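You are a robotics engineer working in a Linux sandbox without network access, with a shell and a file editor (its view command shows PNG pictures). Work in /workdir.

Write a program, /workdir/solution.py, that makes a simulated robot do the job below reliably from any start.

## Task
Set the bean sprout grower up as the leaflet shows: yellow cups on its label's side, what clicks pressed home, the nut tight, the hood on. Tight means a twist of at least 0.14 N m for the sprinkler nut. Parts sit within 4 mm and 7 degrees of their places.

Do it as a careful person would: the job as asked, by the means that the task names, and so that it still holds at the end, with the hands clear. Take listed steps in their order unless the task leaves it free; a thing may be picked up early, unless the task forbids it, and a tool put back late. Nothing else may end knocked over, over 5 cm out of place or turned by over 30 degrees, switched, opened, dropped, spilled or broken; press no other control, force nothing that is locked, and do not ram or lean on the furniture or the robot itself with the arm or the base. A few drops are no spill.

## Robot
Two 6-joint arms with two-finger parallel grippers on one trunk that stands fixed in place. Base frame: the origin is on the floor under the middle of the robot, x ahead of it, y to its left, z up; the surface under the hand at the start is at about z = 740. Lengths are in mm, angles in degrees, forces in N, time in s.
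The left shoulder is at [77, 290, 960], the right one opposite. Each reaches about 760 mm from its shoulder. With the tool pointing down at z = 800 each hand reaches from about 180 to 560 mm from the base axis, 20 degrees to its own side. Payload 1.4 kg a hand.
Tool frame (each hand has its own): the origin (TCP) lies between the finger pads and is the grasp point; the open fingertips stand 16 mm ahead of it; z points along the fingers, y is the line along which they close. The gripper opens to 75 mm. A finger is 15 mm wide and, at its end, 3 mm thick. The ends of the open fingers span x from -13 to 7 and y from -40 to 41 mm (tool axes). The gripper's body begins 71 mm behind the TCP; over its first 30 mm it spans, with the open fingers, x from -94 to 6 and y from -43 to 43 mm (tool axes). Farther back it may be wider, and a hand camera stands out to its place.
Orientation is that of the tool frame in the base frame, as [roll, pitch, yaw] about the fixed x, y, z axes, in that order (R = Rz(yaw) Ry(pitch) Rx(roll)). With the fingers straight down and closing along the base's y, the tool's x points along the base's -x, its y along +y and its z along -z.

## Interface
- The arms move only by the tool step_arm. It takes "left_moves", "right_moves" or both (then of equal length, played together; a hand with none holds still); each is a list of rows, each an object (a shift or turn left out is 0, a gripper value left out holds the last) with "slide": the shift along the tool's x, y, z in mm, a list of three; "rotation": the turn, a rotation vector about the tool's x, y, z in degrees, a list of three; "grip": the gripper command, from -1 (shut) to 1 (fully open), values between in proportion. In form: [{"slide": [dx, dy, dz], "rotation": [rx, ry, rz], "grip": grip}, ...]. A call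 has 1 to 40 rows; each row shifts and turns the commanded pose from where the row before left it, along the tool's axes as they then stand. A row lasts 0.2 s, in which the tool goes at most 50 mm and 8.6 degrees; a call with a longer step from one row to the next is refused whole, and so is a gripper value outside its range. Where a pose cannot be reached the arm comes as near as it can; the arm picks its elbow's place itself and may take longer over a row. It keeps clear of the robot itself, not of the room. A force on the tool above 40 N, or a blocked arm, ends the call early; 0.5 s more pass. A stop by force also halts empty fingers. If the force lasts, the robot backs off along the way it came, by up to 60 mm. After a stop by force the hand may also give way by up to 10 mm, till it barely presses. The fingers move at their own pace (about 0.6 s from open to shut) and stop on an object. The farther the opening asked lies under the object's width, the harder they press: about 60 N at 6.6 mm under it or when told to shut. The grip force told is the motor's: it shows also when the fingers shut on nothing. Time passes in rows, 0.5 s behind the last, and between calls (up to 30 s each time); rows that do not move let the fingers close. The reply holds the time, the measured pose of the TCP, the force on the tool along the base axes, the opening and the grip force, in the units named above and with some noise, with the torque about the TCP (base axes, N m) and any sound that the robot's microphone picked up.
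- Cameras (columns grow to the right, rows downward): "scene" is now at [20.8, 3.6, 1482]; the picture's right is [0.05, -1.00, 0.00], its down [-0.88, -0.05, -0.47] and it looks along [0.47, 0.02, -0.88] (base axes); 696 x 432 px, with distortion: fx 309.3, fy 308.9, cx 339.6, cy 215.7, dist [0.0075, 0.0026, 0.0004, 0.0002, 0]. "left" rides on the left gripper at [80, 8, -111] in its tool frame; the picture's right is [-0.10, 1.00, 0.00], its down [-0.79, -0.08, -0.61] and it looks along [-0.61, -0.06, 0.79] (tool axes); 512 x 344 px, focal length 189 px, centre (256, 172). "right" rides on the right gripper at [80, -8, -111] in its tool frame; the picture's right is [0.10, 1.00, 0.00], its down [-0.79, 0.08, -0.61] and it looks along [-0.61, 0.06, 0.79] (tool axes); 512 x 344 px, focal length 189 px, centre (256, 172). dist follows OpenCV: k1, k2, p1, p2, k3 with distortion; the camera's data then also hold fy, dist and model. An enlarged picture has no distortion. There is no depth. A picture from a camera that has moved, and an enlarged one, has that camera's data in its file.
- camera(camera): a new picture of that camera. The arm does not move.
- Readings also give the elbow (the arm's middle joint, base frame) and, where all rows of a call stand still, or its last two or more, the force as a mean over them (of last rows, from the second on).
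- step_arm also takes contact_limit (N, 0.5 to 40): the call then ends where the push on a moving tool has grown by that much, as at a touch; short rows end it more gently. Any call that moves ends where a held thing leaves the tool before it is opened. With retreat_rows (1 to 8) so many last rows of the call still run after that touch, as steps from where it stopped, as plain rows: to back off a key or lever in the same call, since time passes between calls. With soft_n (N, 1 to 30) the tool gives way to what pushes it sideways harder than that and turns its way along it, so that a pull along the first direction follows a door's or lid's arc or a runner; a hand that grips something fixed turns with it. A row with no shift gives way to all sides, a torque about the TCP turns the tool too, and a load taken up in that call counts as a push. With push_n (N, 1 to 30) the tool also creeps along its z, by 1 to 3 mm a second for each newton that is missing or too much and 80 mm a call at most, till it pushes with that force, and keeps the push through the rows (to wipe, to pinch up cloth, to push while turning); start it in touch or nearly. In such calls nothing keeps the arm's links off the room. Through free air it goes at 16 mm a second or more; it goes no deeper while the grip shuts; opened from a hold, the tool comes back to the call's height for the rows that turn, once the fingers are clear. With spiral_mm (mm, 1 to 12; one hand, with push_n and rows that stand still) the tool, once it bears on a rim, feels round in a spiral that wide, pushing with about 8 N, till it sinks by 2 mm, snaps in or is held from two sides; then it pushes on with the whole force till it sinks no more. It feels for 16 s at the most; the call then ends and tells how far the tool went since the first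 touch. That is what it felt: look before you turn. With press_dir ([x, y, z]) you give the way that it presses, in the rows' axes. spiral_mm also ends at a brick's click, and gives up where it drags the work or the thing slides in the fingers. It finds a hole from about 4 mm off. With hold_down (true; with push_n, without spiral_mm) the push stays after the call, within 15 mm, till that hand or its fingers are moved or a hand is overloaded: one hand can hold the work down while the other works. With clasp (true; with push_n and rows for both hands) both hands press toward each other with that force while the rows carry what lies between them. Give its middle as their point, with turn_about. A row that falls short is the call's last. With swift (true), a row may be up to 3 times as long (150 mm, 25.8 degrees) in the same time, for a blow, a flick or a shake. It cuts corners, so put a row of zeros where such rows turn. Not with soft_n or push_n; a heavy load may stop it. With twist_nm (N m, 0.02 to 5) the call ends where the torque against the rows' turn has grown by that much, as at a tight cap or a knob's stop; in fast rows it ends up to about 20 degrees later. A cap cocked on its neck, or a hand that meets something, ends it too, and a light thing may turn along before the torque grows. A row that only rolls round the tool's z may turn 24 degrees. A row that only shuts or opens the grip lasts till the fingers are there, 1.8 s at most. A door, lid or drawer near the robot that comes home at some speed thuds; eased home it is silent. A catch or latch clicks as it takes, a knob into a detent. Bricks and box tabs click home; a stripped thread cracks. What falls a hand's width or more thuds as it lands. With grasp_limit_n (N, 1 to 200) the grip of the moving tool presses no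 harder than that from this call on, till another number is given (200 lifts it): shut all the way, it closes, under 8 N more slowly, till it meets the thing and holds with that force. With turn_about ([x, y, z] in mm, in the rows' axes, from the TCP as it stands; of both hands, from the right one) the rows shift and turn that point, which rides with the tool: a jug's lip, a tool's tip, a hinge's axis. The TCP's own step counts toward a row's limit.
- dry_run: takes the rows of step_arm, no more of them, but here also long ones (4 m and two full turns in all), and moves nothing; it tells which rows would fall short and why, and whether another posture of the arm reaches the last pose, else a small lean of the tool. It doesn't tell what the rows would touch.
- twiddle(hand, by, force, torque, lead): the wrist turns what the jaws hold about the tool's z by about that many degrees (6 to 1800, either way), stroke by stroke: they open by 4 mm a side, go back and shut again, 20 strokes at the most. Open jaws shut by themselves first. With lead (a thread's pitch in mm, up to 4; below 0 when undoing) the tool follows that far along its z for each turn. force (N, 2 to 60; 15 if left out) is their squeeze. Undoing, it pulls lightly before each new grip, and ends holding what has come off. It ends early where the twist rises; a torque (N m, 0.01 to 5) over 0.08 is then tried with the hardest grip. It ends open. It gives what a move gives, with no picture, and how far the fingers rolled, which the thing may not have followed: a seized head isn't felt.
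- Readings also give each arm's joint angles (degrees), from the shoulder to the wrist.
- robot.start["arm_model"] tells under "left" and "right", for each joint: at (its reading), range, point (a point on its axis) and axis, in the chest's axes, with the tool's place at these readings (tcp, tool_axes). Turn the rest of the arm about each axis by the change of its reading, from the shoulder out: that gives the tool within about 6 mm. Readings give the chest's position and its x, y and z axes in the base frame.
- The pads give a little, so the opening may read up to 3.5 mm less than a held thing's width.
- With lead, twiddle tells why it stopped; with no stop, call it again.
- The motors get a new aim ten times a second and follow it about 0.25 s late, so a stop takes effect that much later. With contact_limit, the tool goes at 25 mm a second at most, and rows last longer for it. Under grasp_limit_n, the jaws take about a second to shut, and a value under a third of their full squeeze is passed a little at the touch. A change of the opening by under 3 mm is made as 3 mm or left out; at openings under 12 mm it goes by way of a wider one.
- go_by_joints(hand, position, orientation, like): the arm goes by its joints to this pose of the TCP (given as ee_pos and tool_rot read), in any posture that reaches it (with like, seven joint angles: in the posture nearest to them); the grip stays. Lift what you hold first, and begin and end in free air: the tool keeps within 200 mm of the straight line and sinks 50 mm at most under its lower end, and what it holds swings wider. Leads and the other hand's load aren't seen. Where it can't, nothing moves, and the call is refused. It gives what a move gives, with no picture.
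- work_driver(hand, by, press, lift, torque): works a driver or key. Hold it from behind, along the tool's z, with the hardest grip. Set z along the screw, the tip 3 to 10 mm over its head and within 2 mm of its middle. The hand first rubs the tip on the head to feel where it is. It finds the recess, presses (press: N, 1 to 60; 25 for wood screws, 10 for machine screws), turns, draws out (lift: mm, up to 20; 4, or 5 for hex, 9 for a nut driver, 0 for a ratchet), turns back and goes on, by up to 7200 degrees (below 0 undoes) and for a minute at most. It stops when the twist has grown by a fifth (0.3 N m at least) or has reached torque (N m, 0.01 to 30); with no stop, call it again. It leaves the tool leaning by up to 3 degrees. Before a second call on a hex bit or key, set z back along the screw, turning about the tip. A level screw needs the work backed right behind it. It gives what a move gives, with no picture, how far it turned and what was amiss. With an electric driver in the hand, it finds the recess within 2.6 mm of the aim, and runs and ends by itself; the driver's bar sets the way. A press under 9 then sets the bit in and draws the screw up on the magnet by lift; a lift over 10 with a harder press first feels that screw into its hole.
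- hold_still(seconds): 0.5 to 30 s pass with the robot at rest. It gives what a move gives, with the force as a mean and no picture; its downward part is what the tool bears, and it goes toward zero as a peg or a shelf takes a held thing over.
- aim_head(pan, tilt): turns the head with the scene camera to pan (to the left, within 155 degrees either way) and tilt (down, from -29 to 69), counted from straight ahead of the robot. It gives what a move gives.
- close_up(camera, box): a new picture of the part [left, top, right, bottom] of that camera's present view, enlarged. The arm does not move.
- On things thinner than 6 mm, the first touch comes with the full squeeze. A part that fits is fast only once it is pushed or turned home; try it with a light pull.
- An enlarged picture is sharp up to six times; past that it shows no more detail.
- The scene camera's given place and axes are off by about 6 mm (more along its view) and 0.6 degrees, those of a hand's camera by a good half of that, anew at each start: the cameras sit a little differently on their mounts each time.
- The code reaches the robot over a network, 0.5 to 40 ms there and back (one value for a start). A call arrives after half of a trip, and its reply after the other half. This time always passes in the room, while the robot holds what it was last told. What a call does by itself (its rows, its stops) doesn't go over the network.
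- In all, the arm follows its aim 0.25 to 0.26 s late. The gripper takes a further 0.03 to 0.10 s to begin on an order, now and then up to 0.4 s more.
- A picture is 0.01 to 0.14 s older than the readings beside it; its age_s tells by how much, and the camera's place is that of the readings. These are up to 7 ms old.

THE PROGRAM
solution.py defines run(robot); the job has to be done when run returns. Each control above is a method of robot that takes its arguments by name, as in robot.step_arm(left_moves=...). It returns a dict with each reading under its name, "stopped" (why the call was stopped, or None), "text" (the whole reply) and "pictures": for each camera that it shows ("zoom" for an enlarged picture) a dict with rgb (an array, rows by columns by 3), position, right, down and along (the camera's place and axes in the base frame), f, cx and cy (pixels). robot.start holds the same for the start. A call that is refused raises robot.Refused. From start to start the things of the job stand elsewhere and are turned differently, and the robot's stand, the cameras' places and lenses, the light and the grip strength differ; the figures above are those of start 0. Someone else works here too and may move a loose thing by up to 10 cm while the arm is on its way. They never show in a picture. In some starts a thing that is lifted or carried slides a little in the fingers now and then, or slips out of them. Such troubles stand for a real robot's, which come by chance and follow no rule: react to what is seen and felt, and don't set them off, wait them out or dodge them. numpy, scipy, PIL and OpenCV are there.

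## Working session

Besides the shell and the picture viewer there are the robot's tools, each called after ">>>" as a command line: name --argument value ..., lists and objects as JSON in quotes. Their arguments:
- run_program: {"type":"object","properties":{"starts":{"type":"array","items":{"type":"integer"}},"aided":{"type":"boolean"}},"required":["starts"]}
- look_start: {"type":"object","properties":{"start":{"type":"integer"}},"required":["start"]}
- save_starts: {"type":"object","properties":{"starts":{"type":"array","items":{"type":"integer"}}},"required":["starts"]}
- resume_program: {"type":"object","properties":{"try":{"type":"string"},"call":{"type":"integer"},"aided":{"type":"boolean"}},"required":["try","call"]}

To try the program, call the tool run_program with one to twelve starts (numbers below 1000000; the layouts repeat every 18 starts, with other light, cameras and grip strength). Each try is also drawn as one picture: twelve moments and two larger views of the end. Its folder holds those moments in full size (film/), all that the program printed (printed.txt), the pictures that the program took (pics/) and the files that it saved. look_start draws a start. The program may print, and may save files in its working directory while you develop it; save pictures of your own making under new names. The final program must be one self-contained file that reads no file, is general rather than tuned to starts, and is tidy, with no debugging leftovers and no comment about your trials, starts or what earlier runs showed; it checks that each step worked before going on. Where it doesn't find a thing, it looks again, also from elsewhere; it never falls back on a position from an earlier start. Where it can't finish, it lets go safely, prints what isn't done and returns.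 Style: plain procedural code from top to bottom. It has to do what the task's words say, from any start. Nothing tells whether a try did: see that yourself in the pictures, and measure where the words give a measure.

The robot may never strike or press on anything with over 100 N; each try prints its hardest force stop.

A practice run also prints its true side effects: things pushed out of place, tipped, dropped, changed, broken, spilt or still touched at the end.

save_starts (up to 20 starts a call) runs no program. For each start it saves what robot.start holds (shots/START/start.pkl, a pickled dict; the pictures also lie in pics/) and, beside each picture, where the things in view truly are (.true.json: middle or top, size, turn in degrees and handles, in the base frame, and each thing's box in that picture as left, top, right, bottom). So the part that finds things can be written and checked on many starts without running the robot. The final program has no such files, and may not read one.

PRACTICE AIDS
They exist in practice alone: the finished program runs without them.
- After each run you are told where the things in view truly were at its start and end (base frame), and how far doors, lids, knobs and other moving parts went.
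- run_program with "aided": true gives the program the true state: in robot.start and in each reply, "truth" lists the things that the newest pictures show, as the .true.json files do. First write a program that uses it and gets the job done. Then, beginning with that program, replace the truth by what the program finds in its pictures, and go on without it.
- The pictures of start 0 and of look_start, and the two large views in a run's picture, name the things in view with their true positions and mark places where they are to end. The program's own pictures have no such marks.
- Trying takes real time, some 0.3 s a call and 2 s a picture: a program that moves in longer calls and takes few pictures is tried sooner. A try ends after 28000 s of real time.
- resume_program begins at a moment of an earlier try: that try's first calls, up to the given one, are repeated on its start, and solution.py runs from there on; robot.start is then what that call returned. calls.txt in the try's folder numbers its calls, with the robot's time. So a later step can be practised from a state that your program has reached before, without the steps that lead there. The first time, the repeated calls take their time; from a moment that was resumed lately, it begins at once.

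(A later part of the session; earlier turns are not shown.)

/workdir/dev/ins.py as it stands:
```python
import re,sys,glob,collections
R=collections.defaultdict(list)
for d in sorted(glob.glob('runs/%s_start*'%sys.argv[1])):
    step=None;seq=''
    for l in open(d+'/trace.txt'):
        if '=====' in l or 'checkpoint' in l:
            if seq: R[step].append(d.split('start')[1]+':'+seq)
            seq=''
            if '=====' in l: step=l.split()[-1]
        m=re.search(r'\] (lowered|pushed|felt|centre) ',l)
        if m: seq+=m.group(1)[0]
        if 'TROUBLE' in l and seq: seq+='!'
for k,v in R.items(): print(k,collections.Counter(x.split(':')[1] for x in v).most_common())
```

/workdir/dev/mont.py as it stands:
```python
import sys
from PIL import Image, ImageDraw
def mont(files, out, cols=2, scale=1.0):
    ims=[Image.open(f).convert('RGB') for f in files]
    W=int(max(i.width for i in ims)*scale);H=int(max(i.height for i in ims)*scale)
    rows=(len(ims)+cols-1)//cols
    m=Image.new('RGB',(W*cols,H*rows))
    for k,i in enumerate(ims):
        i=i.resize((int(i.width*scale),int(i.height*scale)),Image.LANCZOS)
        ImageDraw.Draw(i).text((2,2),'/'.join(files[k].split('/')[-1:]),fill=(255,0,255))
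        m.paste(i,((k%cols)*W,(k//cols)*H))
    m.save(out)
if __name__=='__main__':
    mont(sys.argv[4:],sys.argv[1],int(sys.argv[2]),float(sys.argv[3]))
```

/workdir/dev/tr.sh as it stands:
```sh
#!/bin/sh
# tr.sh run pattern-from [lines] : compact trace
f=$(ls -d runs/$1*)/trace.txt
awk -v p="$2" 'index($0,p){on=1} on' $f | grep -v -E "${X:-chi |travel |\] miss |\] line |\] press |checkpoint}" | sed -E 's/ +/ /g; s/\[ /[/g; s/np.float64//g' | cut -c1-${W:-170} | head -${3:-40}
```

```bash
cd /workdir && for s in 37 39 41 42 43 44 46 47 48 51 53; do echo "== $s"; grep -E "PROBE|reseat|TROUBLE|heard|stroke " runs/041_start$s/trace.txt | sed -n '/stroke /,$p' | sed -E 's/ +/ /g; s/\[ /[/g' | cut -c1-190 | head -${N:-14}; done 2>&1 | head -170
```

```text
== 37
[308 490s] stroke 41 by 161 rate 7.0 twist 0.04 w 28.4 [-4.9, 2.1, 2.5] off [-0.02 0.28 -1.05]
[316 507s] stroke 24 by 144 rate 7.0 twist 0.04 w 27.3 [-5.1, 2.4, 1.7] off [1.32 1.83 -4.4 ]
[326 522s] PROBE x 1 [1.68 1.94 -0.69] [-3.9, 3.7, 1.0] []
[327 524s] PROBE x 2 [2.08 2.15 -0.69] [-6.4, 4.2, 0.4] []
[328 525s] PROBE x 3 [2.69 2.24 -0.58] [-4.3, 1.7, 0.1] []
[329 526s] PROBE x 4 [2.99 2.44 -0.48] [-5.6, 3.2, -1.8] []
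[330 527s] PROBE x 6 [4.03 2.96 -0.04] [-6.1, 2.8, -1.6] []
[331 528s] PROBE x 8 [16.89 2.59 0.62] [-5.1, 2.7, -4.1] []
[332 529s] PROBE x 10 [35.79 9.52 1.77] [-3.0, 0.6, -4.4] []
[333 530s] PROBE x 13 [41.3 9.2 2.66] [-6.2, 2.9, -4.9] []
[334 532s] PROBE x 16 [58.14 9.55 6.15] [-6.5, 2.8, -11.5] []
[335 533s] PROBE x 20 [76.41 11.39 9.81] [-6.2, 5.3, -12.0] []
[336 535s] REPLY step_arm None ['heard=pop']
[337 535s] PROBED [49.47 -4.05 16.14] [('riser pipe', [496.0, -5.0, 847.0], 12), ('sprinkler nut', [485.0, -4.0, 899.0], 12)]
== 39
[263 433s] stroke 36 by 159 rate 7.0 twist 0.07 w 28.8 [-4.9, 2.4, 3.0] off [-0.05 -0.23 -3.3 ]
[271 450s] stroke 21 by 144 rate 7.0 twist 0.05 w 28.6 [-3.8, 3.0, 1.0] off [0.96 0.51 -4.97]
[282 467s] PROBE x 1 [1.52 2.55 -0.61] [-3.5, 3.2, 0.0] []
[283 468s] PROBE x 2 [2.32 2.87 -0.49] [-4.6, 0.1, 0.4] []
[284 469s] PROBE x 3 [2.82 2.88 -0.27] [-2.4, 1.0, 0.2] []
[285 470s] PROBE x 4 [3.01 3.27 -0.16] [-5.9, 3.1, -0.4] []
[286 471s] REPLY step_arm None ['heard=pop']
[286 471s] PROBE x 6 [13.72 3.93 4.11] [-3.1, 0.9, -0.4] ['pop']
[288 473s] PROBED [8.73 0.6 3.06] [('riser pipe', [435.0, 0.0, 833.0], 6), ('sprinkler nut', [440.0, 1.0, 885.0], 6)]
[289 474s] stroke 19 by 0 rate 7.0 twist 0.04 w 27.1 [3.8, -1.8, 3.3] off [5.4 -0.23 -1.15]
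[294 476s] reseat [-3.69 0.37 0.02] [0.58 4.38 -0.02] [('riser pipe', [433.0, 0.0, 830.0], 4), ('sprinkler nut', [437.0, 1.0, 883.0], 4)]
[304 489s] reseat [-0.31 0.37 2. ] [0.07 0.49 -0. ] [('riser pipe', [431.0, 0.0, 828.0], 1), ('sprinkler nut', [431.0, -1.0, 881.0], 1)]
[314 501s] reseat [-0.62 0.78 4. ] [0.29 0.53 -0. ] [('riser pipe', [431.0, -1.0, 829.0], 1), ('sprinkler nut', [432.0, -1.0, 881.0], 1)]
[324 513s] reseat [-1.35 1.78 2.01] [1.16 0.77 -0.01] [('riser pipe', [431.0, -2.0, 829.0], 2), ('sprinkler nut', [432.0, -3.0, 881.0], 2)]
== 41
[247 406s] stroke 95 by 128 rate 7.0 twist 0.07 w 27.3 [-3.6, -4.0, 3.2] off [1.57 -0.13 -0.26]
[255 422s] stroke 73 by 106 rate 7.0 twist 0.11 w 28.6 [-4.7, -4.2, 2.8] off [-4.16 4.62 -3.4 ]
[263 435s] PROBE x 1 [1.88 -2.57 -0.59] [-3.0, -0.3, 0.3] []
[264 436s] PROBE x 2 [2.38 -3.09 -0.48] [-4.2, -1.7, -0.5] []
[265 437s] PROBE x 3 [3.02 -3.18 -0.3 ] [-1.7, 0.2, -1.1] []
[266 438s] PROBE x 4 [3.33 -3.48 -0.21] [-4.8, -0.5, 0.3] []
[267 439s] PROBE x 6 [4.45 -3.96 0.28] [-0.9, 2.1, 0.8] []
[268 441s] LAG [30.86 40.95 68.8 43.47 22.78 44.64] [29.39 39.16 67.02 35.41 18.1 46.92] ['t: 440.6', 'heard: pop'] [-4.2, 1.7, -0.7]
[268 441s] REPLY step_arm None ['heard=pop']
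[268 441s] PROBE x 8 [12.61 -0.32 3.56] [-4.2, 1.7, -0.7] ['pop']
[270 442s] PROBED [6.85 2.75 2.31] [('riser pipe', [484.0, 1.0, 831.0], 4), ('sprinkler nut', [487.0, 3.0, 884.0], 5)]
[271 443s] stroke 77 by 0 rate 7.0 twist -0.05 w 28.6 [4.8, 2.5, 3.3] off [4.98 1.13 -0.86]
[276 446s] reseat [-2.85 -0.35 0.02] [2.42 2.24 -0.05] [('riser pipe', [483.0, 1.0, 830.0], 4), ('sprinkler nut', [486.0, 2.0, 883.0], 4)]
[287 459s] reseat [3.28 0.44 2. ] [-1.41 -0.01 -0. ] [('riser pipe', [480.0, 0.0, 829.0], 1), ('sprinkler nut', [479.0, 0.0, 881.0], 1)]
== 42
[239 420s] stroke 65 by 83 rate 7.0 twist 0.09 w 28.6 [-3.8, -4.7, 4.5] off [-0.61 0.4 0.74]
[250 438s] stroke 53 by 71 rate 7.0 twist 0.09 w 28.6 [-3.6, -3.0, 2.4] off [-4.25 3.29 -2.65]
[258 450s] PROBE x 1 [2.04 -2.63 -0.31] [-2.5, -1.0, -0.5] []
[259 451s] PROBE x 2 [2.58 -3.15 -0.2 ] [-3.3, -0.6, -0.3] []
[260 452s] PROBE x 3 [2.9 -3.16 -0.1 ] [-3.8, -0.6, -1.5] []
[261 453s] PROBE x 4 [3.22 -3.46 0.12] [-2.0, 0.9, -0.7] []
[262 454s] PROBE x 6 [4.15 -4.07 0.42] [-5.7, -0.1, -2.8] []
[263 456s] REPLY step_arm stopped in row 3 (right hand): the arm was blocked; the commanded pose is now the measured one ['heard=pop']
[264 457s] PROBE x 8 [6.77 0.67 4.68] [-1.1, -0.5, -0.3] ['pop']
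[266 458s] PROBED [5.33 0.56 3.71] [('riser pipe', [584.0, 0.0, 833.0], 3), ('sprinkler nut', [587.0, 2.0, 886.0], 4)]
[267 459s] stroke 56 by 0 rate 7.0 twist -0.01 w 27.2 [5.2, 2.3, 3.3] off [2.7 -0.38 -0.15]
[271 462s] reseat [-1.47 0.82 0. ] [0.05 1.82 -0. ] [('riser pipe', [582.0, 0.0, 830.0], 2), ('sprinkler nut', [584.0, 0.0, 883.0], 2)]
[285 480s] reseat [-0.1 0.38 2. ] [-0.01 0.06 0. ] [('riser pipe', [582.0, 0.0, 829.0], 0), ('sprinkler nut', [582.0, 0.0, 882.0], 0)]
[299 499s] reseat [0.85 1.95 4. ] [0.01 -0.41 0. ] [('riser pipe', [581.0, -1.0, 829.0], 1), ('sprinkler nut', [580.0, -1.0, 882.0], 1)]
== 43
[246 379s] stroke 103 by 151 rate 7.0 twist 0.05 w 28.6 [-4.5, -3.7, 3.0] off [0.11 -0.94 -1.38]
[255 397s] stroke 95 by 143 rate 7.0 twist 0.09 w 27.0 [-4.1, -3.4, 3.3] off [0.15 -0.32 -2.26]
[263 410s] PROBE x 1 [0.72 -0.51 -0.6 ] [-8.0, -2.4, -0.6] []
[264 412s] PROBE x 2 [1.24 -0.82 -0.4 ] [-4.6, -0.5, -0.5] []
[265 413s] PROBE x 3 [1.75 -0.61 -0.19] [-7.8, -0.4, -0.4] []
[266 414s] REPLY step_arm None ['heard=pop']
[266 414s] PROBE x 4 [5.16 -1.57 2.14] [-6.5, -1.6, -1.7] ['pop']
[268 416s] PROBED [2.67 0.7 1.53] [('riser pipe', [482.0, -51.0, 831.0], 2), ('sprinkler nut', [483.0, -51.0, 883.0], 1)]
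[269 416s] stroke 93 by 0 rate 7.0 twist 0.02 w 27.2 [1.8, 1.1, 1.3] off [1.38 0.15 2.05]
[273 419s] reseat [-2.09 1.39 0. ] [0.7 0.1 -0. ] [('riser pipe', [481.0, -51.0, 830.0], 2), ('sprinkler nut', [483.0, -51.0, 883.0], 2)]
[283 430s] reseat [-2.4 -0.61 2.02] [0.87 1.32 -0.01] [('riser pipe', [482.0, -50.0, 829.0], 2), ('sprinkler nut', [484.0, -49.0, 881.0], 2)]
[293 442s] reseat [-2.52 -0.43 4. ] [0.54 1.03 -0. ] [('riser pipe', [482.0, -50.0, 829.0], 1), ('sprinkler nut', [483.0, -50.0, 881.0], 1)]
[303 454s] reseat [-2.04 -0.18 2. ] [0.52 0.89 -0. ] [('riser pipe', [482.0, -50.0, 829.0], 1), ('sprinkler nut', [483.0, -50.0, 881.0], 1)]
[313 466s] reseat [-2. -0.42 4. ] [0.42 0.67 -0. ] [('riser pipe', [481.0, -50.0, 828.0], 1), ('sprinkler nut', [482.0, -50.0, 881.0], 1)]
== 44
[208 313s] stroke 36 by 154 rate 7.0 twist 0.05 w 28.5 [-4.2, 1.6, 3.3] off [-0.75 1.23 -1.25]
[217 332s] REPLY step_arm None ['heard=pop']
[217 332s] stroke 25 by 144 rate 7.0 twist 0.04 w 27.2 [-5.0, 2.9, 2.6] off [-0.16 0.38 -2.82]
[221 334s] reseat [-0.2 0.52 -0. ] [0.39 0.12 -0. ] [('riser pipe', [431.0, -1.0, 829.0], 0), ('sprinkler nut', [430.0, -1.0, 881.0], 0)]
[231 346s] reseat [-0.09 0.38 2. ] [0.5 0.31 -0. ] [('riser pipe', [431.0, 0.0, 828.0], 0), ('sprinkler nut', [430.0, 0.0, 881.0], 0)]
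[241 358s] reseat [0.41 -0.38 4. ] [0.43 0.45 -0. ] [('riser pipe', [430.0, 0.0, 828.0], 0), ('sprinkler nut', [429.0, 0.0, 881.0], 0)]
[251 370s] reseat [1.17 -0.75 2. ] [0.79 0.45 -0. ] [('riser pipe', [429.0, 1.0, 828.0], 1), ('sprinkler nut', [429.0, 1.0, 881.0], 1)]
[261 381s] reseat [0.97 -1.22 4. ] [0.9 0.33 -0. ] [('riser pipe', [430.0, 1.0, 828.0], 1), ('sprinkler nut', [429.0, 2.0, 881.0], 1)]
[269 393s] TROUBLE the riser has come out of the pump
[287 416s] stroke 21 by 0 rate 7.0 twist -0.06 w 27.2 [0.2, -0.9, -0.2] off [-0.32 -0.66 -1.1 ]
[291 418s] reseat [0.19 -0.28 -0. ] [0.29 -0.45 0. ] [('riser pipe', [430.0, 1.0, 829.0], 0), ('sprinkler nut', [430.0, 1.0, 881.0], 0)]
[301 430s] reseat [2.79 -0.21 1.99] [0.09 -0.29 0. ] [('riser pipe', [430.0, 1.0, 829.0], 0), ('sprinkler nut', [430.0, 1.0, 881.0], 0)]
[311 442s] reseat [0.56 -0.44 4. ] [0.45 -0.18 0. ] [('riser pipe', [430.0, 0.0, 828.0], 0), ('sprinkler nut', [430.0, 1.0, 881.0], 0)]
[321 454s] reseat [0.71 -0.58 2. ] [0.4 -0.01 0. ] [('riser pipe', [430.0, 1.0, 829.0], 1), ('sprinkler nut', [430.0, 1.0, 881.0], 1)]
== 46
[378 640s] stroke 73 by 97 rate 7.0 twist 0.05 w 27.1 [-4.3, -4.6, 2.7] off [-1.92 1. -1.22]
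[382 643s] reseat [-0.35 -0.14 0. ] [0.4 -0.21 0. ] [('riser pipe', [531.0, 0.0, 831.0], 0), ('sprinkler nut', [530.0, 1.0, 884.0], 0)]
[392 656s] reseat [-0.72 -1.54 2. ] [-0.37 -0.75 -0. ] [('riser pipe', [531.0, 1.0, 828.0], 1), ('sprinkler nut', [531.0, 2.0, 882.0], 1)]
[402 668s] reseat [-0.93 -2.25 4.01] [-0.7 -1.06 -0.01] [('riser pipe', [531.0, 2.0, 829.0], 1), ('sprinkler nut', [532.0, 3.0, 882.0], 1)]
[412 681s] reseat [-0.29 -1.15 2. ] [-0.55 -0.7 -0. ] [('riser pipe', [530.0, 1.0, 829.0], 1), ('sprinkler nut', [531.0, 1.0, 882.0], 1)]
[422 694s] reseat [-0.16 -1.65 4. ] [-0.34 -0.6 -0. ] [('riser pipe', [531.0, 1.0, 828.0], 1), ('sprinkler nut', [532.0, 2.0, 882.0], 1)]
[431 707s] TROUBLE the riser has come out of the pump
[450 734s] stroke 81 by 0 rate 7.0 twist 0.00 w 28.6 [-0.3, -0.5, 3.7] off [0.63 -0.33 0.49]
[454 737s] reseat [0.32 1.1 -0. ] [-0.96 -0.48 -0. ] [('riser pipe', [530.0, 0.0, 830.0], 1), ('sprinkler nut', [529.0, 0.0, 883.0], 1)]
[466 750s] reseat [-1.9 0.51 2. ] [1.01 -0.4 0. ] [('riser pipe', [532.0, 0.0, 829.0], 1), ('sprinkler nut', [533.0, 1.0, 882.0], 1)]
[477 764s] reseat [-0.97 0.91 4. ] [0.14 -0.2 0. ] [('riser pipe', [531.0, 0.0, 829.0], 0), ('sprinkler nut', [531.0, 1.0, 882.0], 0)]
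[488 777s] reseat [-1.33 0.29 2. ] [0.37 0.03 -0. ] [('riser pipe', [531.0, 1.0, 829.0], 0), ('sprinkler nut', [531.0, 1.0, 882.0], 0)]
[499 790s] reseat [0.08 0.6 4. ] [-0.49 0.18 0. ] [('riser pipe', [530.0, 1.0, 829.0], 1), ('sprinkler nut', [530.0, 1.0, 882.0], 1)]
[508 804s] TROUBLE the riser has come out of the pump
== 47
[230 364s] stroke -1 by 86 rate 7.0 twist 0.06 w 27.4 [-5.9, 1.0, 1.2] off [0.13 0.98 -1.53]
[238 379s] stroke 20 by 107 rate 7.0 twist 0.05 w 28.6 [-5.2, 2.8, 3.8] off [1.19 2.84 -0.52]
[249 395s] PROBE x 1 [0.5 0.82 -0.1 ] [-3.3, 1.3, -1.6] []
[250 396s] PROBE x 2 [0.8 1.02 0.1 ] [-5.7, 2.5, -2.1] []
[251 398s] PROBE x 3 [1.31 1.02 0.31] [-3.1, 1.0, -2.1] []
[252 399s] PROBE x 4 [1.51 1.13 0.51] [-2.6, -1.2, -1.9] []
[253 400s] PROBE x 6 [2.22 1.53 0.82] [-2.8, -0.9, -2.8] []
[254 401s] PROBE x 8 [3.03 1.75 1.03] [-7.3, 1.5, -3.9] []
[255 402s] PROBE x 10 [11.79 10.14 1.52] [-4.8, 0.6, -6.6] []
[256 404s] LAG [-33.08 41.67 73.9 25.02 16.2 19.41] [-32.53 38.78 70.76 13.78 21.53 18.17] ['t: 404.0', 'heard: pop', 'stops so far: 1', 'stopped in row 3 (left hand): the arm was blocked; t
[256 404s] REPLY step_arm stopped in row 3 (left hand): the arm was blocked; the commanded pose is now the measured one ['heard=pop']
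[257 405s] PROBE x 13 [21.8 18.3 1.2] [-2.6, 2.7, -1.4] ['pop']
[259 406s] PROBED [16.07 12.17 0.81] [('riser pipe', [551.0, 17.0, 831.0], 3), ('sprinkler nut', [549.0, 16.0, 884.0], 3)]
[260 407s] stroke -13 by 0 rate 7.0 twist 0.02 w 27.0 [8.1, -1.2, 1.4] off [15.68 15.19 0.49]
== 48
[233 376s] stroke 109 by 158 rate 7.0 twist 0.08 w 29.0 [-3.6, -3.7, 2.2] off [-0.76 0.4 -1.27]
[242 394s] stroke 95 by 144 rate 7.0 twist 0.06 w 28.5 [-4.0, -2.7, 2.7] off [-0.6 0.03 -0.59]
[250 406s] PROBE x 1 [0.51 -0.3 -0.4 ] [-4.3, -0.5, 0.4] []
[251 408s] PROBE x 2 [0.73 -0.3 -0.51] [-7.0, -1.4, -0.7] []
[252 409s] PROBE x 3 [1.26 -0.6 -0.31] [-4.3, -0.4, 0.7] []
[253 410s] PROBE x 4 [1.65 -0.89 -0.21] [-6.6, -0.7, -0.2] []
[254 411s] PROBE x 6 [2.59 -1.07 0.28] [-5.0, 0.8, 0.0] []
[255 412s] LAG [28.08 45.67 58.32 63.22 17.54 58.06] [26.74 44.3 56.35 53.84 13.37 60.36] ['t: 412.1', 'heard: pop', 'stops so far: 1'] [-6.9, 0.3, -2.8]
[255 412s] REPLY step_arm None ['heard=pop']
[255 412s] PROBE x 8 [9.41 -0.94 3.2 ] [-6.9, 0.3, -2.8] ['pop']
[257 414s] PROBED [5.22 2.73 2.02] [('riser pipe', [483.0, -51.0, 831.0], 3), ('sprinkler nut', [486.0, -51.0, 883.0], 4)]
[258 415s] stroke 93 by 0 rate 7.0 twist -0.05 w 27.4 [5.8, 3.5, 4.5] off [3.04 -0.83 -0.53]
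[262 418s] reseat [-3.03 1.21 0. ] [1.49 1.27 -0.02] [('riser pipe', [482.0, -51.0, 830.0], 2), ('sprinkler nut', [484.0, -51.0, 883.0], 2)]
[272 429s] reseat [2.79 0.73 1.99] [-0.59 0.07 0. ] [('riser pipe', [480.0, -51.0, 828.0], 1), ('sprinkler nut', [479.0, -52.0, 881.0], 1)]
== 51
[253 411s] stroke 66 by 96 rate 7.0 twist 0.11 w 28.9 [-5.5, -3.6, 1.6] off [-1.97 1.87 0.33]
[261 427s] stroke 78 by 108 rate 7.0 twist 0.08 w 27.1 [-0.3, -0.8, 6.7] off [-1.17 2.94 1.18]
[271 442s] PROBE x 1 [0.12 -0.69 -0.82] [-4.6, -0.8, 0.7] []
[272 443s] PROBE x 2 [0.54 -1.11 -0.85] [-5.6, -1.1, -1.5] []
[273 444s] PROBE x 3 [1.25 -1.5 -0.66] [-8.5, -1.7, -2.5] []
[274 445s] PROBE x 4 [1.79 -1.79 -0.49] [-4.1, 0.6, 0.6] []
[275 446s] PROBE x 6 [2.22 -2.4 -0.03] [-4.0, 1.9, -1.0] []
[276 448s] LAG [23.94 48.36 55.24 52.54 20.95 51.61] [22.79 46.93 54.01 42.85 17.66 53.81] ['t: 447.5', 'heard: pop', 'stops so far: 2'] [-6.9, -0.5, -1.1]
[276 448s] REPLY step_arm None ['heard=pop']
[276 448s] PROBE x 8 [11.26 -3.85 6.01] [-6.9, -0.5, -1.1] ['pop']
[278 450s] PROBED [5.32 -1.12 4.36] [('riser pipe', [534.0, -52.0, 833.0], 4), ('sprinkler nut', [538.0, -53.0, 886.0], 4)]
[279 450s] stroke 76 by 0 rate 7.0 twist -0.03 w 27.4 [-4.0, -1.0, 3.9] off [4.21 -0.51 -0.95]
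[284 453s] reseat [-4.81 2.35 -0.01] [3.18 0.75 -0.02] [('riser pipe', [533.0, -52.0, 830.0], 3), ('sprinkler nut', [536.0, -53.0, 883.0], 3)]
[294 467s] reseat [-0.62 -2.21 2. ] [-0.48 0.97 0. ] [('riser pipe', [531.0, -49.0, 829.0], 1), ('sprinkler nut', [531.0, -48.0, 881.0], 1)]
== 53
[347 557s] stroke -0 by 84 rate 7.0 twist 0.07 w 28.6 [-5.7, 0.4, 2.8] off [1.77 -1.58 -0.17]
[356 574s] stroke 24 by 108 rate 7.0 twist 0.09 w 28.6 [-4.9, 1.6, 3.2] off [2.56 2.22 -0.16]
[364 587s] PROBE x 1 [2.06 1.89 0.33] [-2.0, 1.2, -1.9] []
[365 588s] PROBE x 2 [2.56 1.59 0.48] [-4.7, 2.1, -3.8] []
[366 589s] PROBE x 3 [2.67 1.8 0.9 ] [-1.7, 0.2, -2.6] []
[367 590s] PROBE x 4 [3.18 1.49 1.01] [-7.0, 2.2, -3.7] []
[368 591s] PROBE x 6 [3.89 1.4 0.86] [-6.9, 1.7, -5.9] []
[369 592s] PROBE x 8 [12.46 4.19 1.61] [-2.9, 0.1, -7.4] []
[370 594s] PROBE x 10 [19.75 5.75 2.2 ] [-2.7, 0.6, -7.7] []
[371 595s] PROBE x 13 [31.78 9.08 3.4 ] [-5.2, 2.8, -9.7] []
[372 596s] PROBE x 16 [44.17 10.96 7.05] [-0.7, 1.1, -9.7] []
[373 597s] PROBE x 20 [60.45 12.59 13.77] [-2.3, 1.4, -10.1] []
[374 599s] REPLY step_arm None ['heard=pop']
[375 599s] PROBED [41.88 0.89 22. ] [('riser pipe', [587.0, 50.0, 852.0], 11), ('sprinkler nut', [577.0, 51.0, 904.0], 11)]
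```

```bash
cd /workdir && ls runs/041_start39 | grep -v '^v' ; ls runs/041_start39/pics | head; ls runs/041_start39/pics | wc -l; grep -n "heard" runs/041_start39/trace.txt | head; sed -n 1,5p runs/041_start39/calls.txt; grep -E "^(29[0-9]|30[0-4])[ :.]" runs/041_start39/calls.txt | cut -c1-250; X="chi |travel |\] miss |\] line |checkpoint" sh dev/tr.sh 041_start39 PROBED 40
```

```text
calls.txt
film
film.png
fits.pkl
lag.txt
pics
printed.txt
solution.py
state_0077_pump.pkl
state_0107_deck.pkl
state_0148_riser.pkl
state_0182_cross.pkl
state_0252_nuton.pkl
state_0351_nuton.pkl
state_0421_nuton.pkl
state_0491_nuton.pkl
state_0561_nuton.pkl
state_0632_nuton.pkl
state_0702_nuton.pkl
trace.txt
000_left.json
000_left.png
000_right.json
000_right.png
000_scene.json
000_scene.png
010_scene.json
010_scene.png
011_zoom.json
011_zoom.png
410
73:[70 140s] REPLY step_arm None ['heard=snap']
167:[141 252s] REPLY step_arm None ['heard=snap']
338:[286 471s] REPLY step_arm None ['heard=pop']
1 1.1 s hold_still
2 1.8 s go_by_joints
3 5.6 s step_arm
4 6.6 s hold_still
5 7.4 s go_by_joints
290 474.9 s step_arm
291 476.3 s step_arm
292 476.3 s close_up
293 476.9 s close_up
294 477.1 s close_up
295 479.4 s step_arm
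296 480.7 s step_arm
297 482.1 s step_arm
298 483.4 s step_arm
299 484.8 s step_arm
300 486.1 s step_arm
301 487.5 s step_arm
302 488.8 s step_arm
303 488.9 s close_up
304 489.4 s close_up
[288 473s] PROBED [8.73 0.6 3.06] [('riser pipe', [435.0, 0.0, 833.0], 6), ('sprinkler nut', [440.0, 1.0, 885.0], 6)]
[289 474s] stroke 19 by 0 rate 7.0 twist 0.04 w 27.1 [3.8, -1.8, 3.3] off [5.4 -0.23 -1.15]
[292 476s] v120 sight 0.39 [0.38 1.94 4.61] [0.32 0.19 -0.4 ] [2.75 2.78 2.34 0.47 0.47 0.69]
[293 476s] v121 load 0.22 [0.43 -0.98 -0.14] [0.01 -3.44 0.75] [0.42 0.21 0.75 0.93 0.48 0.78] 27.1 26.1
[294 476s] v122 load 0.80 [-7.38 -1.81 0.82] [0.23 4.25 2.79] [0.4 0.14 0.5 0.53 0.39 0.47] 27.1 26.1
[294 476s] v123 base 0.30 [0.39 0.07 0.28] [0.03 -0.03 0.13] [0.44 0.2 0.49 0.44 0.32 0.17]
[294 476s] reseat [-3.69 0.37 0.02] [0.58 4.38 -0.02] [('riser pipe', [433.0, 0.0, 830.0], 4), ('sprinkler nut', [437.0, 1.0, 883.0], 4)]
[296 481s] press 3 [417.26 -7.76 888.88]
[297 482s] press 6 [416.64 -8.33 887.73]
[298 483s] press 10 [416.21 -8.7 886.65]
[299 485s] press 15 [414.94 -8.34 883.84]
[300 486s] press 20 [414.78 -8.02 882.36]
[301 488s] LAG [-44.87 38.27 73.84 52.8 21.96 62.93] [-44.89 46.93 78.66 57.8 17.55 62.74] ['t: 487.5'] [0.0, 1.1, 25.4]
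[301 488s] press 25 [413.18 -7.01 877.8 ]
[303 489s] v124 sight 0.47 [-1.89 0.32 -3.23] [0.37 0.59 -0.07] [2.73 2.81 2.36 0.49 0.49 0.69]
[304 489s] v125 load 0.80 [-0.1 -0.06 0.11] [0.28 -0.06 0.17] [0.24 0.06 0.36 0.38 0.26 0.33] 27.1 26.3
[304 489s] v126 base 0.45 [-0.28 -1.63 -0.43] [-0.16 -0.18 0.03] [0.33 0.16 0.29 0.43 0.28 0.15]
[304 489s] reseat [-0.31 0.37 2. ] [0.07 0.49 -0. ] [('riser pipe', [431.0, 0.0, 828.0], 1), ('sprinkler nut', [431.0, -1.0, 881.0], 1)]
[306 492s] press 3 [418.68 -8.11 889.79]
[307 494s] press 6 [418.35 -7.91 888.92]
[308 495s] press 10 [417.82 -8.29 887.79]
[309 496s] press 15 [417.39 -8.26 886.27]
[310 498s] press 20 [416.35 -8.12 884.51]
[311 499s] LAG [-44.97 39.02 73.15 53.26 22.07 62.86] [-44.91 47.3 78.2 58.27 17.61 62.71] ['t: 499.2'] [-2.0, 1.0, 25.6]
[311 499s] press 25 [414.15 -7.77 877.72]
[313 501s] v127 sight 0.47 [-0.09 -0.27 -0.54] [0.3 0.24 -0.07] [2.74 2.82 2.35 0.49 0.48 0.69]
[314 501s] v128 load 0.81 [-0. 0.01 -0.02] [-0.03 0.01 -0.03] [0.24 0.06 0.36 0.37 0.26 0.31] 27.1 26.1
[314 501s] v129 base 0.46 [-0.53 -1.59 -0.47] [-0.15 -0.16 0.02] [0.36 0.16 0.31 0.45 0.3 0.15]
[314 501s] reseat [-0.62 0.78 4. ] [0.29 0.53 -0. ] [('riser pipe', [431.0, -1.0, 829.0], 1), ('sprinkler nut', [432.0, -1.0, 881.0], 1)]
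[316 504s] press 3 [418.09 -8.51 890.25]
[317 506s] press 6 [417.79 -9.29 889.59]
[318 507s] press 10 [417.18 -10.16 888.28]
[319 509s] press 15 [416.84 -10.24 886.64]
[320 510s] press 20 [416.32 -10.6 884.96]
[321 511s] LAG [-45.19 40.25 70.66 55.42 22.4 63.41] [-45.26 48.62 75.93 59.66 17.83 63.63] ['t: 511.3'] [-0.9, 2.0, 25.5]
[321 511s] press 25 [414.83 -9.52 879.76]
[323 513s] v130 sight 0.43 [-0.1 -1.22 0.43] [0.23 -0.03 0.05] [2.74 2.81 2.34 0.48 0.49 0.69]
[324 513s] v131 load 0.79 [-0.04 -0.02 0.04] [0.15 -0.03 0.1 ] [0.24 0.06 0.36 0.39 0.27 0.33] 27.1 26.2
[324 513s] v132 base 0.44 [-0.02 -0.51 -1.55] [-0.05 0.02 0.02] [0.36 0.18 0.34 0.48 0.3 0.15]
[324 513s] reseat [-1.35 1.78 2.01] [1.16 0.77 -0.01] [('riser pipe', [431.0, -2.0, 829.0], 2), ('sprinkler nut', [432.0, -3.0, 881.0], 2)]
```

```bash
cd /workdir && grep -h -E "heard|stroke" runs/024*/trace.txt | cut -c1-200 | tail -30; for r in 040_start26 040_start34 040_start24 040_start28; do echo == $r; grep -E "heard" runs/$r/trace.txt | cut -c1-150; done
```

```text
[647 1164s] LAG [ 39.64  39.76  69.52  51.1  -10.8  -32.85] [ 41.44  46.73  59.78  66.5  -19.45 -69.14] ['t: 1163.7', 'heard: pop', 'stopped in row 10 (right hand): the held thing left the tool; the c
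[647 1164s] REPLY step_arm stopped in row 10 (right hand): the held thing left the tool; the commanded pose is now the measured one ['heard=pop']
[653 1170s] REPLY step_arm None ['heard=snap']
== 040_start26
[61 96s] REPLY step_arm None ['heard=snap']
[89 140s] REPLY step_arm None ['heard=snap']
[178 312s] REPLY step_arm None ['heard=snap']
[490 834s] REPLY step_arm None ['heard=pop']
== 040_start34
[65 116s] REPLY step_arm None ['heard=snap']
[160 299s] REPLY step_arm None ['heard=snap']
[218 378s] LAG [-27.76  46.36  73.79  32.65   0.36   1.48] [-27.85  52.86  77.46  41.3    0.84   1.65] ['t: 378.3', 'heard: snap'] [2.3, -0.8, 16.7]
[218 378s] REPLY step_arm None ['heard=snap']
[659 1110s] REPLY step_arm None ['heard=pop']
== 040_start24
[63 117s] REPLY step_arm None ['heard=snap']
[94 166s] LAG [-29.52  60.16  64.61  18.36   2.21   4.81] [-29.46  69.05  69.7   34.26   1.19   5.18] ['t: 165.5', 'heard: snap', 'stops so far: 3', '
[94 166s] REPLY step_arm stopped in row 7 (left hand): the arm was blocked; the commanded pose is now the measured one ['heard=snap']
[145 236s] LAG [-28.63  50.69  74.36  10.75  -1.99  -0.19] [-28.52  56.11  77.99  20.19  -1.25  -0.24] ['t: 235.9', 'heard: snap', 'stops so far: 4', 
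[145 236s] REPLY step_arm stopped in row 4 (left hand): the arm was blocked; the commanded pose is now the measured one ['heard=snap']
[832 1366s] REPLY step_arm None ['heard=pop']
[840 1379s] LAG [ 37.83  61.32  41.7   46.48 -37.3  -42.04] [ 37.47  70.54  47.46  57.93 -28.01 -41.5 ] ['t: 1379.0', 'heard: snap', 'stops so far: 6'
[840 1379s] REPLY step_arm stopped in row 7 (right hand): the arm was blocked (hand on something outside); the commanded pose is now the measured one 
[987 1649s] REPLY step_arm None ['heard=pop']
== 040_start28
[68 118s] REPLY step_arm None ['heard=snap']
[98 165s] REPLY step_arm None ['heard=snap']
[166 283s] REPLY step_arm None ['heard=snap']
[231 382s] REPLY step_arm None ['heard=pop']
[240 397s] REPLY step_arm None ['heard=snap']
[249 409s] REPLY step_arm None ['heard=pop']
[861 1531s] REPLY step_arm None ['heard=snap']
[873 1556s] REPLY step_arm None ['heard=pop']
```

```bash
cd /workdir && show(){ awk -v a=$2 -v b=$3 '{n=substr($1,2)+0; if(n>=a&&n<=b) print}' runs/$1/trace.txt | grep -v -E "chi |travel " | sed -E 's/ +/ /g; s/\[ /[/g' | cut -c1-${4:-200}; }; ls runs | grep 024; show 024_start1 640 660 260; echo; show 040_start24 826 846; echo; show 040_start28 222 252 | grep -v "line "
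```

```text
024_start1
[642 1158s] back yaw -90.3 z 889.1 M [-0.02, -0.06, -0.03] F [-5.3, -2.7, -0.6] lag [-0.02 1.81 -1.72 0.7 0.38 0.48] w 41.4
[645 1161s] shut yaw -107.2 z 889.5 M [0.02, 0.03, 0.0] F [3.8, 3.5, 0.8] lag [0.49 -1.49 0.8 -1.15 -1.18 -0.66] w 27.0
[646 1161s] {'cross': -29.0, ' pipe': -53.0, 'r nut': -88.0, ' tank': -90.0} rel -35.0
[647 1164s] LAG [39.64 39.76 69.52 51.1 -10.8 -32.85] [41.44 46.73 59.78 66.5 -19.45 -69.14] ['t: 1163.7', 'heard: pop', 'stopped in row 10 (right hand): the held thing left the tool; the commanded pose is now the measured one'] [0.8, 1.5, -1.1]
[647 1164s] REPLY step_arm stopped in row 10 (right hand): the held thing left the tool; the commanded pose is now the measured one ['heard=pop']
[648 1164s] rate 7 push 0 yaw -171.3 z 894.7 M [-0.02, 0.06, 0.06] F [-0.8, -0.4, -0.4] lag [0.12 0.14 -0.24 -0.07 -0.28 -0.58] w 0.0
[649 1164s] {'cross': -46.0, ' pipe': -69.0, 'r nut': -104.0, ' tank': -90.0} rel -35.0
[650 1168s] later yaw -171.3 z 894.8 M [-0.03, 0.06, 0.03] F [-0.1, -1.1, -0.4] lag [0.13 0.13 -0.19 -0.11 -0.28 -0.59] w 0.0
[651 1168s] {'cross': -45.0, ' pipe': -69.0, 'r nut': -104.0, ' tank': -90.0} rel -35.0
[653 1170s] REPLY step_arm None ['heard=snap']
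[654 1174s] back yaw -90.0 z 895.5 M [0.02, -0.02, -0.08] F [-5.2, -2.8, -1.4] lag [-0.33 1.01 -0.62 0.38 0.6 0.64] w 41.4
[657 1177s] shut yaw -86.0 z 889.7 M [-0.01, -0.03, 0.0] F [3.3, 3.3, -0.1] lag [-0.28 -1.44 0.45 0.58 -0.39 0.54] w 27.4
[658 1177s] {'cross': -46.0, ' pipe': -69.0, 'r nut': -105.0, ' tank': -90.0} rel -36.0
[659 1180s] rate 7 push 0 yaw -178.9 z 889.1 M [0.33, -0.06, 0.75] F [-3.3, -5.6, -0.3] lag [0.31 1.12 -0.92 2.22 -1.67 -6.24] w 28.1
[660 1180s] {'cross': -81.0, ' pipe': -104.0, 'r nut': -141.0, ' tank': -90.0} rel -37.0

[829 1360s] v277 nut 0.73 [0.1 -0.23 -0.49] 129.37872171757152
[829 1360s] v278 cross 0.54 [0.14 0.19 -0.24] -152.41635263587222
[829 1360s] gap 3.16 skew 27.7 {} rel 0
[830 1362s] miss [-0.64 0.34 -0.8 ]
[832 1366s] REPLY step_arm None ['heard=pop']
[832 1366s] stroke 57 by 75 rate 7.0 twist 0.06 w 28.6 [-6.3, -5.9, 0.1] [0.08 1.24 -0.96 1.25 -0.81 -0.79] dz 0.9
[835 1371s] press 3 [568.06 2.86 889.44]
[836 1372s] press 6 [567.77 3.57 888.13]
[837 1374s] press 10 [567.91 2.79 885.81]
[838 1375s] LAG [37.65 60.6 42.54 44.94 -37.78 -41.8 ] [37.5 68.39 46.79 55.14 -29.69 -41.52] ['t: 1375.3', 'stops so far: 5', 'stopped in row 4 (right hand): the arm was blocked; the commanded pose i
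[838 1375s] REPLY step_arm stopped in row 4 (right hand): the arm was blocked; the commanded pose is now the measured one []
[839 1376s] press 15 [570.76 3.13 889.87]
[840 1379s] LAG [37.83 61.32 41.7 46.48 -37.3 -42.04] [37.47 70.54 47.46 57.93 -28.01 -41.5 ] ['t: 1379.0', 'heard: snap', 'stops so far: 6', 'stopped in row 7 (right hand): the arm was blocked (hand 
[840 1379s] REPLY step_arm stopped in row 7 (right hand): the arm was blocked (hand on something outside); the commanded pose is now the measured one ['heard=snap']
[841 1380s] press 20 [566.87 4.13 885.4 ]
[845 1386s] v279 nut 0.72 [-0.12 0.11 -0.08] 149.1973877448658
[845 1386s] v280 cross 0.46 [0.75 -0.55 0.15] -170.4582082944858
[845 1386s] gap 2.94 skew 9.6 {} rel 0
[846 1389s] miss [-1.55 0.67 -0.17]

[223 373s] lowered [-0.34 -1.62 8.46] [-2.21 2.55 -0.96] F [-2.3, -2.3, -0.2] w 52.6
[224 374s] press 3 [571.71 -36.6 831.97]
[225 375s] pushed [-0.96 -2.9 4.18] [-2.46 2.78 -0.99] F [-2.1, -0.7, -0.3] w 52.6
[226 377s] down [2.32 3.74 1.23] [1.13 0.02 -0.76] F [5.0, 4.6, 0.5] w 52.6
[227 378s] press 3 [575.57 -35.01 827.85]
[228 379s] eased [4.17 2.44 0.53] [1.13 0.01 -1.06] F [-3.2, -1.5, -0.8] w 52.6
[229 379s] v095 sight 0.57 [0.51 -0.69 -1.05] [-0.24 -0.13 0.04] [2.58 2.51 2.64 0.48 0.5 0.7 ]
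[230 379s] v096 load 0.78 [-0.16 0.01 0.19] [0.05 2.99 -0.45] [0.11 0.08 0.17 1.53 0.16 1.85] 52.6 16.0
[230 379s] v097 base 0.72 [-0.02 -0.07 -0.05] [-0. -0.08 0.17] [0.21 0.05 0.14 0.07 0.11 0.13]
[230 379s] centre [2.8 0.86 1.33]
[231 382s] REPLY step_arm None ['heard=pop']
[240 397s] REPLY step_arm None ['heard=snap']
[246 404s] v098 sight 0.62 [-2.01 0.43 -0.09] [-0.14 -0.2 0.49] [2.57 2.52 2.65 0.48 0.5 0.69]
[247 404s] v099 load 0.44 [-0.56 0.03 -1.79] [-0.92 3.86 -1.2 ] [0.15 0.11 0.28 2.45 0.35 2.73] 52.6 16.0
[248 404s] v100 load 0.76 [-0.73 -0.16 0.82] [-0.26 6.66 -0.57] [0.18 0.14 0.23 2.49 0.19 2.74] 52.6 16.0
[248 404s] v101 base 0.69 [-0.3 0.06 0.06] [0.07 0.03 0.23] [0.15 0.04 0.07 0.06 0.13 0.14]
[248 404s] centre [2.18 0.79 3.21]
[249 409s] REPLY step_arm None ['heard=pop']
```

```bash
cd /workdir && cat > dev/sh.sh <<'E'
#!/bin/sh
# sh.sh run from to [width]
awk -v a=$2 -v b=$3 '{n=substr($1,2)+0; if(n>=a&&n<=b) print}' runs/$1/trace.txt | grep -v -E "${X:-chi |travel |\] line }" | sed -E 's/ +/ /g; s/\[ /[/g' | cut -c1-${4:-170}
E
grep -H "heard" runs/041_start4[46]/trace.txt | cut -c1-120; grep -h SEEN runs/041*/trace.txt | grep -v " z0 " | sed -E 's/^\[[0-9]+ [0-9]+s\] //' | sort | cut -c1-100; python3 dev/ins.py 041
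```

```text
runs/041_start44/trace.txt:[69 116s] REPLY step_arm None ['heard=snap']
runs/041_start44/trace.txt:[137 206s] REPLY step_arm None ['heard=snap']
runs/041_start44/trace.txt:[217 332s] REPLY step_arm None ['heard=pop']
runs/041_start46/trace.txt:[68 124s] LAG [-34.99  62.73  54.77  41.81  14.76  23.74] [-34.84  71.57  59.37  49.9   11.7 
runs/041_start46/trace.txt:[68 124s] REPLY step_arm None ['heard=snap']
runs/041_start46/trace.txt:[219 359s] LAG [-32.43  47.69  74.62  22.3    2.05   0.35] [-32.37  54.62  78.74  33.58   1.2
runs/041_start46/trace.txt:[219 359s] REPLY step_arm stopped in row 4 (left hand): the arm was blocked; the commanded po
runs/041_start46/trace.txt:[361 617s] REPLY step_arm None ['heard=pop']
runs/041_start46/trace.txt:[368 624s] REPLY step_arm None ['heard=snap']
runs/041_start46/trace.txt:[378 640s] REPLY step_arm None ['heard=pop']
runs/041_start46/trace.txt:[585 904s] LAG [29.8  39.54 80.32 19.51 15.85 21.2 ] [29.78 46.71 84.43 31.3  12.51 21.63] ['
runs/041_start46/trace.txt:[585 904s] REPLY step_arm stopped in row 4 (right hand): the arm was blocked (hand on somethi
runs/041_start46/trace.txt:[607 936s] REPLY step_arm None ['heard=pop']
SEEN cross z25 along -0.18 across -1.12 up -0.48 tilt [ 0.45 -0.4   0.02]
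SEEN cross z25 along -0.21 across 0.42 up -0.43 tilt [-0.23 -0.01 -0.07]
SEEN cross z25 along -0.53 across -0.05 up -0.97 tilt [1.2  1.16 0.43]
SEEN cross z25 along 0.31 across 0.61 up -0.34 tilt [ 0.15 -0.06 -0.  ]
SEEN cross z25 along 0.43 across 0.10 up 0.04 tilt [-0.31 -0.18  0.11]
SEEN cross z25 along 0.47 across -0.06 up -0.88 tilt [-0.08 -0.1   0.19]
SEEN cross z25 along 0.58 across -0.01 up -0.15 tilt [0.18 0.3  0.55]
SEEN cross z25 along 0.88 across 0.20 up -0.79 tilt [ 0.15 -0.14  0.04]
SEEN cross z25 along 0.91 across -0.66 up -0.63 tilt [ 0.1  -0.42  0.3 ]
SEEN cross z25 along 1.05 across -0.59 up -1.14 tilt [0.14 0.2  0.2 ]
SEEN cross z25 along 1.28 across -0.38 up -0.12 tilt [ 3.24 -0.02 -0.33]
SEEN nut z8 along -0.33 across 0.39 up 1.53 tilt [ 0.09  0.27 -1.5 ]
SEEN nut z8 along -0.35 across 0.68 up 1.42 tilt [0.   0.33 0.43]
SEEN nut z8 along -0.42 across 0.45 up 1.70 tilt [ 0.02 -0.27 -0.49]
SEEN nut z8 along -0.56 across -0.19 up 1.80 tilt [-0.27  0.43  0.53]
SEEN nut z8 along -0.79 across 0.64 up 1.31 tilt [-0.11 -0.    0.34]
SEEN nut z8 along -1.09 across -0.20 up 1.28 tilt [ 0.05 -0.02 -2.89]
SEEN nut z8 along -1.36 across -0.78 up 1.38 tilt [ 0.02  0.   -0.64]
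SEEN nut z8 along -1.42 across 0.42 up 1.06 tilt [-0.03 -0.06  0.51]
SEEN nut z8 along -1.49 across -0.71 up 1.28 tilt [ 0.04 -0.07 -0.55]
SEEN nut z8 along -2.08 across -0.61 up 1.40 tilt [-0.16  0.15  1.36]
SEEN nut z8 along -2.15 across -0.39 up 1.36 tilt [-0.01 -0.08 -1.45]
SEEN pump z6 along -0.00 across -0.04 up 0.70 tilt [-0.16  0.08 -0.49]
SEEN pump z6 along -0.18 across 0.02 up 0.69 tilt [-0.35 -0.07 -1.26]
SEEN pump z6 along -0.48 across -0.00 up 0.81 tilt [ 0.46 -0.2  -0.19]
SEEN pump z6 along 0.17 across 0.02 up 0.47 tilt [ 0.17  0.3  -0.22]
SEEN pump z6 along 0.44 across -0.03 up 0.28 tilt [ 0.19 -0.08 -0.05]
SEEN pump z6 along 0.48 across 0.73 up 0.28 tilt [-0.08 -0.14 -0.31]
SEEN pump z6 along 0.58 across 0.09 up 0.12 tilt [0.2  0.21 0.02]
SEEN pump z6 along 0.65 across 0.07 up 0.15 tilt [ 0.15  0.27 -0.13]
SEEN pump z6 along 0.66 across 0.05 up 0.20 tilt [ 0.03 -0.18  0.03]
SEEN pump z6 along 0.69 across 0.01 up 0.15 tilt [ 0.28  0.17 -0.08]
SEEN pump z6 along 1.29 across 0.07 up 0.29 tilt [-0.55  0.31  0.54]
SEEN riser z44 along 2.48 across -0.27 up -0.27 tilt [ 0.69 -0.29  0.88]
SEEN riser z44 along 2.61 across -0.17 up -1.55 tilt [ 0.31 -0.95 -0.89]
SEEN riser z44 along 3.22 across -0.44 up -0.19 tilt [-0.68 -0.07  0.47]
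SEEN riser z44 along 3.31 across 0.02 up -2.47 tilt [ 0.13 -0.29 -0.27]
SEEN riser z44 along 4.15 across 0.88 up -2.13 tilt [-0.02 -0.1   0.01]
SEEN riser z44 along 4.45 across 0.26 up -1.15 tilt [-0.19 -0.84  0.03]
SEEN riser z44 along 4.79 across -0.31 up -1.02 tilt [ 0.3  -1.02 -0.97]
SEEN riser z44 along 4.88 across 0.42 up -0.30 tilt [-0.15 -3.03  0.23]
SEEN riser z44 along 4.95 across -0.04 up 0.77 tilt [ 0.69 -5.7   0.1 ]
SEEN riser z44 along 5.19 across 0.22 up -1.21 tilt [ 0.45 -0.56 -0.29]
SEEN riser z44 along 5.24 across -1.22 up -1.19 tilt [-0.25 -1.73 -1.03]
pump [('l', 11), ('lpf!', 2)]
deck [('lc', 6), ('lcc', 3), ('lpffc', 1), ('lpfccc!', 1), ('lpc', 1)]
riser [('lpf', 6), ('lpflpf', 2), ('l!', 1), ('lp!', 1), ('lpff', 1), ('lpfl', 1), ('l', 1)]
cross [('lp', 3), ('l', 3), ('lpf', 2), ('lpflpflpflp', 1), ('lpfl', 1), ('lpflp', 1)]
nut [('l', 4), ('lplplp', 2), ('lplp', 2), ('lplplplpl', 1), ('lplpl', 1), ('lp', 1)]
```

```bash
cd /workdir && X="chi |travel |\] miss |\] press |checkpoint" sh dev/tr.sh 041_start41 "===== riser" 40; grep -n "def " dev/tools.py
```

```text
[106 171s] ===== riser
[106 171s] grip left riser lean 30 yaw 5 325 cost 53 25 25
[106 171s] plan left riser cost 53 lean 30 [448.89 364.54 748.93]
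[108 176s] v057 sight 0.84 [6.17 1.06 -5.23] [0.39 -0.73 -0.85] [4.68 3.95 2.8 1.07 1.11 2.06]
[110 179s] v058 near 0.80 [0.31 -0.39 1.77] [4.75 1.05 -3.84]
[112 182s] width 14.6
[114 184s] v059 load 0.81 [0.45 -0.14 0.23] [-0.62 1.27 -1.54] [0.57 0.11 0.66 4.35 0.63 7.53] 14.6 53.7
[116 189s] v060 load 0.72 [0.17 -0.04 -0.02] [0.06 0.31 -0.19] [0.57 0.1 0.66 4.39 0.62 7.2 ] 14.6 54.1
[117 189s] v061 sight 0.64 [0.78 2.17 4.16] [0.05 0.44 0.18] [3.53 3.33 2.99 0.54 0.57 0.77]
[119 191s] v062 sight 0.60 [-0.99 0.41 1. ] [-0.07 0.64 -0.24] [2.86 2.74 2.66 0.47 0.49 0.72]
[120 191s] v063 load 0.69 [0.04 -0.01 -0.08] [0.01 0.13 -0.02] [0.64 0.1 0.73 4.72 0.71 7.67] 14.6 53.6
[120 191s] v064 base 0.78 [0.42 -0.18 -0.23] [-0. -0.41 0.16] [0.15 0.13 0.21 0.12 0.13 0.12]
[120 191s] line [2.12 0.48] gap 7.9
[121 194s] line [-0.36 0.69] gap 7.5
[122 196s] line [-1.5 1.55] gap 7.9
[123 197s] line [-1.13 0.27] gap 7.6
[124 199s] line [0.61 -1.01] gap 6.8
[125 201s] line [1.03 -0.87] gap 6.7
[126 203s] line [1.23 -0.88] gap 6.5
[127 204s] line [-1.54 1.16] gap 7.7
[128 206s] line [0.94 -0.09] gap 6.9
[129 208s] line [1.57 -0.39] gap 6.8
[130 210s] line [-2.57 0.64] gap 8.0
[131 211s] line [1.12 -1.7 ] gap 6.3
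[133 214s] lowered [-3.08 -0.51 41.63] [0.44 1.17 -0.04] F [-3.7, 2.0, 2.5] w 14.6
[135 217s] pushed [-2.89 -1.25 41.97] [0.45 1.07 -0.14] F [0.3, 1.8, 0.2] w 14.6
[136 224s] LAG [-34.88 42.63 80.54 28.18 0.74 -2.13] [-34.84 41.16 71.65 41. 0.89 -2.09] ['t: 223.6', 'the left tool went since the first touch: [2.7, -1.7, -42.8]', 'sto
[136 224s] REPLY step_arm stopped in row 5 (left hand): it sank and bears again, or is held from two sides; the commanded pose is now the measured one ['the left tool wen
[137 224s] felt [5.95 0.32 -0.4 ] [0.59 -1.82 0.06] F [-1.9, 0.9, 2.7] w 14.6
[138 226s] down [4.72 0.54 -0.13] [0.3 -0.94 0. ] F [-4.7, 2.4, 0.6] w 14.6
[142 231s] LAG [-34.65 43.59 78.9 30.96 0.76 -2.29] [-34.56 50.21 83.03 39.16 0.5 -1.92] ['t: 230.9', 'heard: snap'] [-1.4, 1.7, 18.0]
[142 231s] REPLY step_arm None ['heard=snap']
[143 232s] eased [5.32 0.74 -1.72] [0.11 -0.95 0.19] F [0.2, -0.9, 1.0] w 14.6
[144 232s] v065 sight 0.55 [-0.35 1.03 0.3 ] [-0.01 -0.28 -0.03] [2.65 2.54 2.63 0.47 0.49 0.71]
[145 232s] v066 load 0.73 [-0.33 -0.06 0.12] [0.38 -0.4 0.86] [0.7 0.15 0.62 4.69 1.07 7.63] 14.6 54.1
[145 232s] v067 base 0.75 [0.65 -0.31 -0.42] [-0.11 0.04 0.1 ] [0.11 0.09 0.11 0.1 0.1 0.1 ]
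[145 232s] SEEN riser z0 along 5.58 across -0.10 up -1.01 tilt [0.3 -1.02 -0.97]
[145 232s] SEEN riser z44 along 4.79 across -0.31 up -1.02 tilt [0.3 -1.02 -0.97]
[149 236s] v068 sight 0.58 [-0.08 -0.38 -1.26] [-0.3 0.02 -0.11] [2.81 2.69 2.68 0.46 0.49 0.7 ]
[149 236s] v069 placed 0.77 [1.26 0.63 0.79] [0.23 -0.11 0.09]
4:def loadpic(path):
6:def loadlog(run):
14:def overlay(view,items,scale=2,gamma=1.0,blockers=None):
22:def sheet(ims,out,cols=2,labels=None):
30:def ray_z(view,uv,z,T=np.eye(4)):
33:def fit_dims(build,par,free,views,Ts,doubt,rounds=(6,5,4,3,3,2,2),blockers=None):
59:def fit_shared(build,par,free,views,group,Ts,doubt,rounds=(6,5,4,3,3,2,2),blockers=None,extra=None,sd0=1.5,priors=None,count=500):
93:def loadfits(run):
105:def fitview(e):
```

```bash
cd /workdir && python3 dev/mont.py /tmp/a.png 3 1 runs/041_start41/v05[789]* runs/041_start41/v063* runs/041_start41/v064* runs/041_start41/v066*
```

```text
(no output)
```

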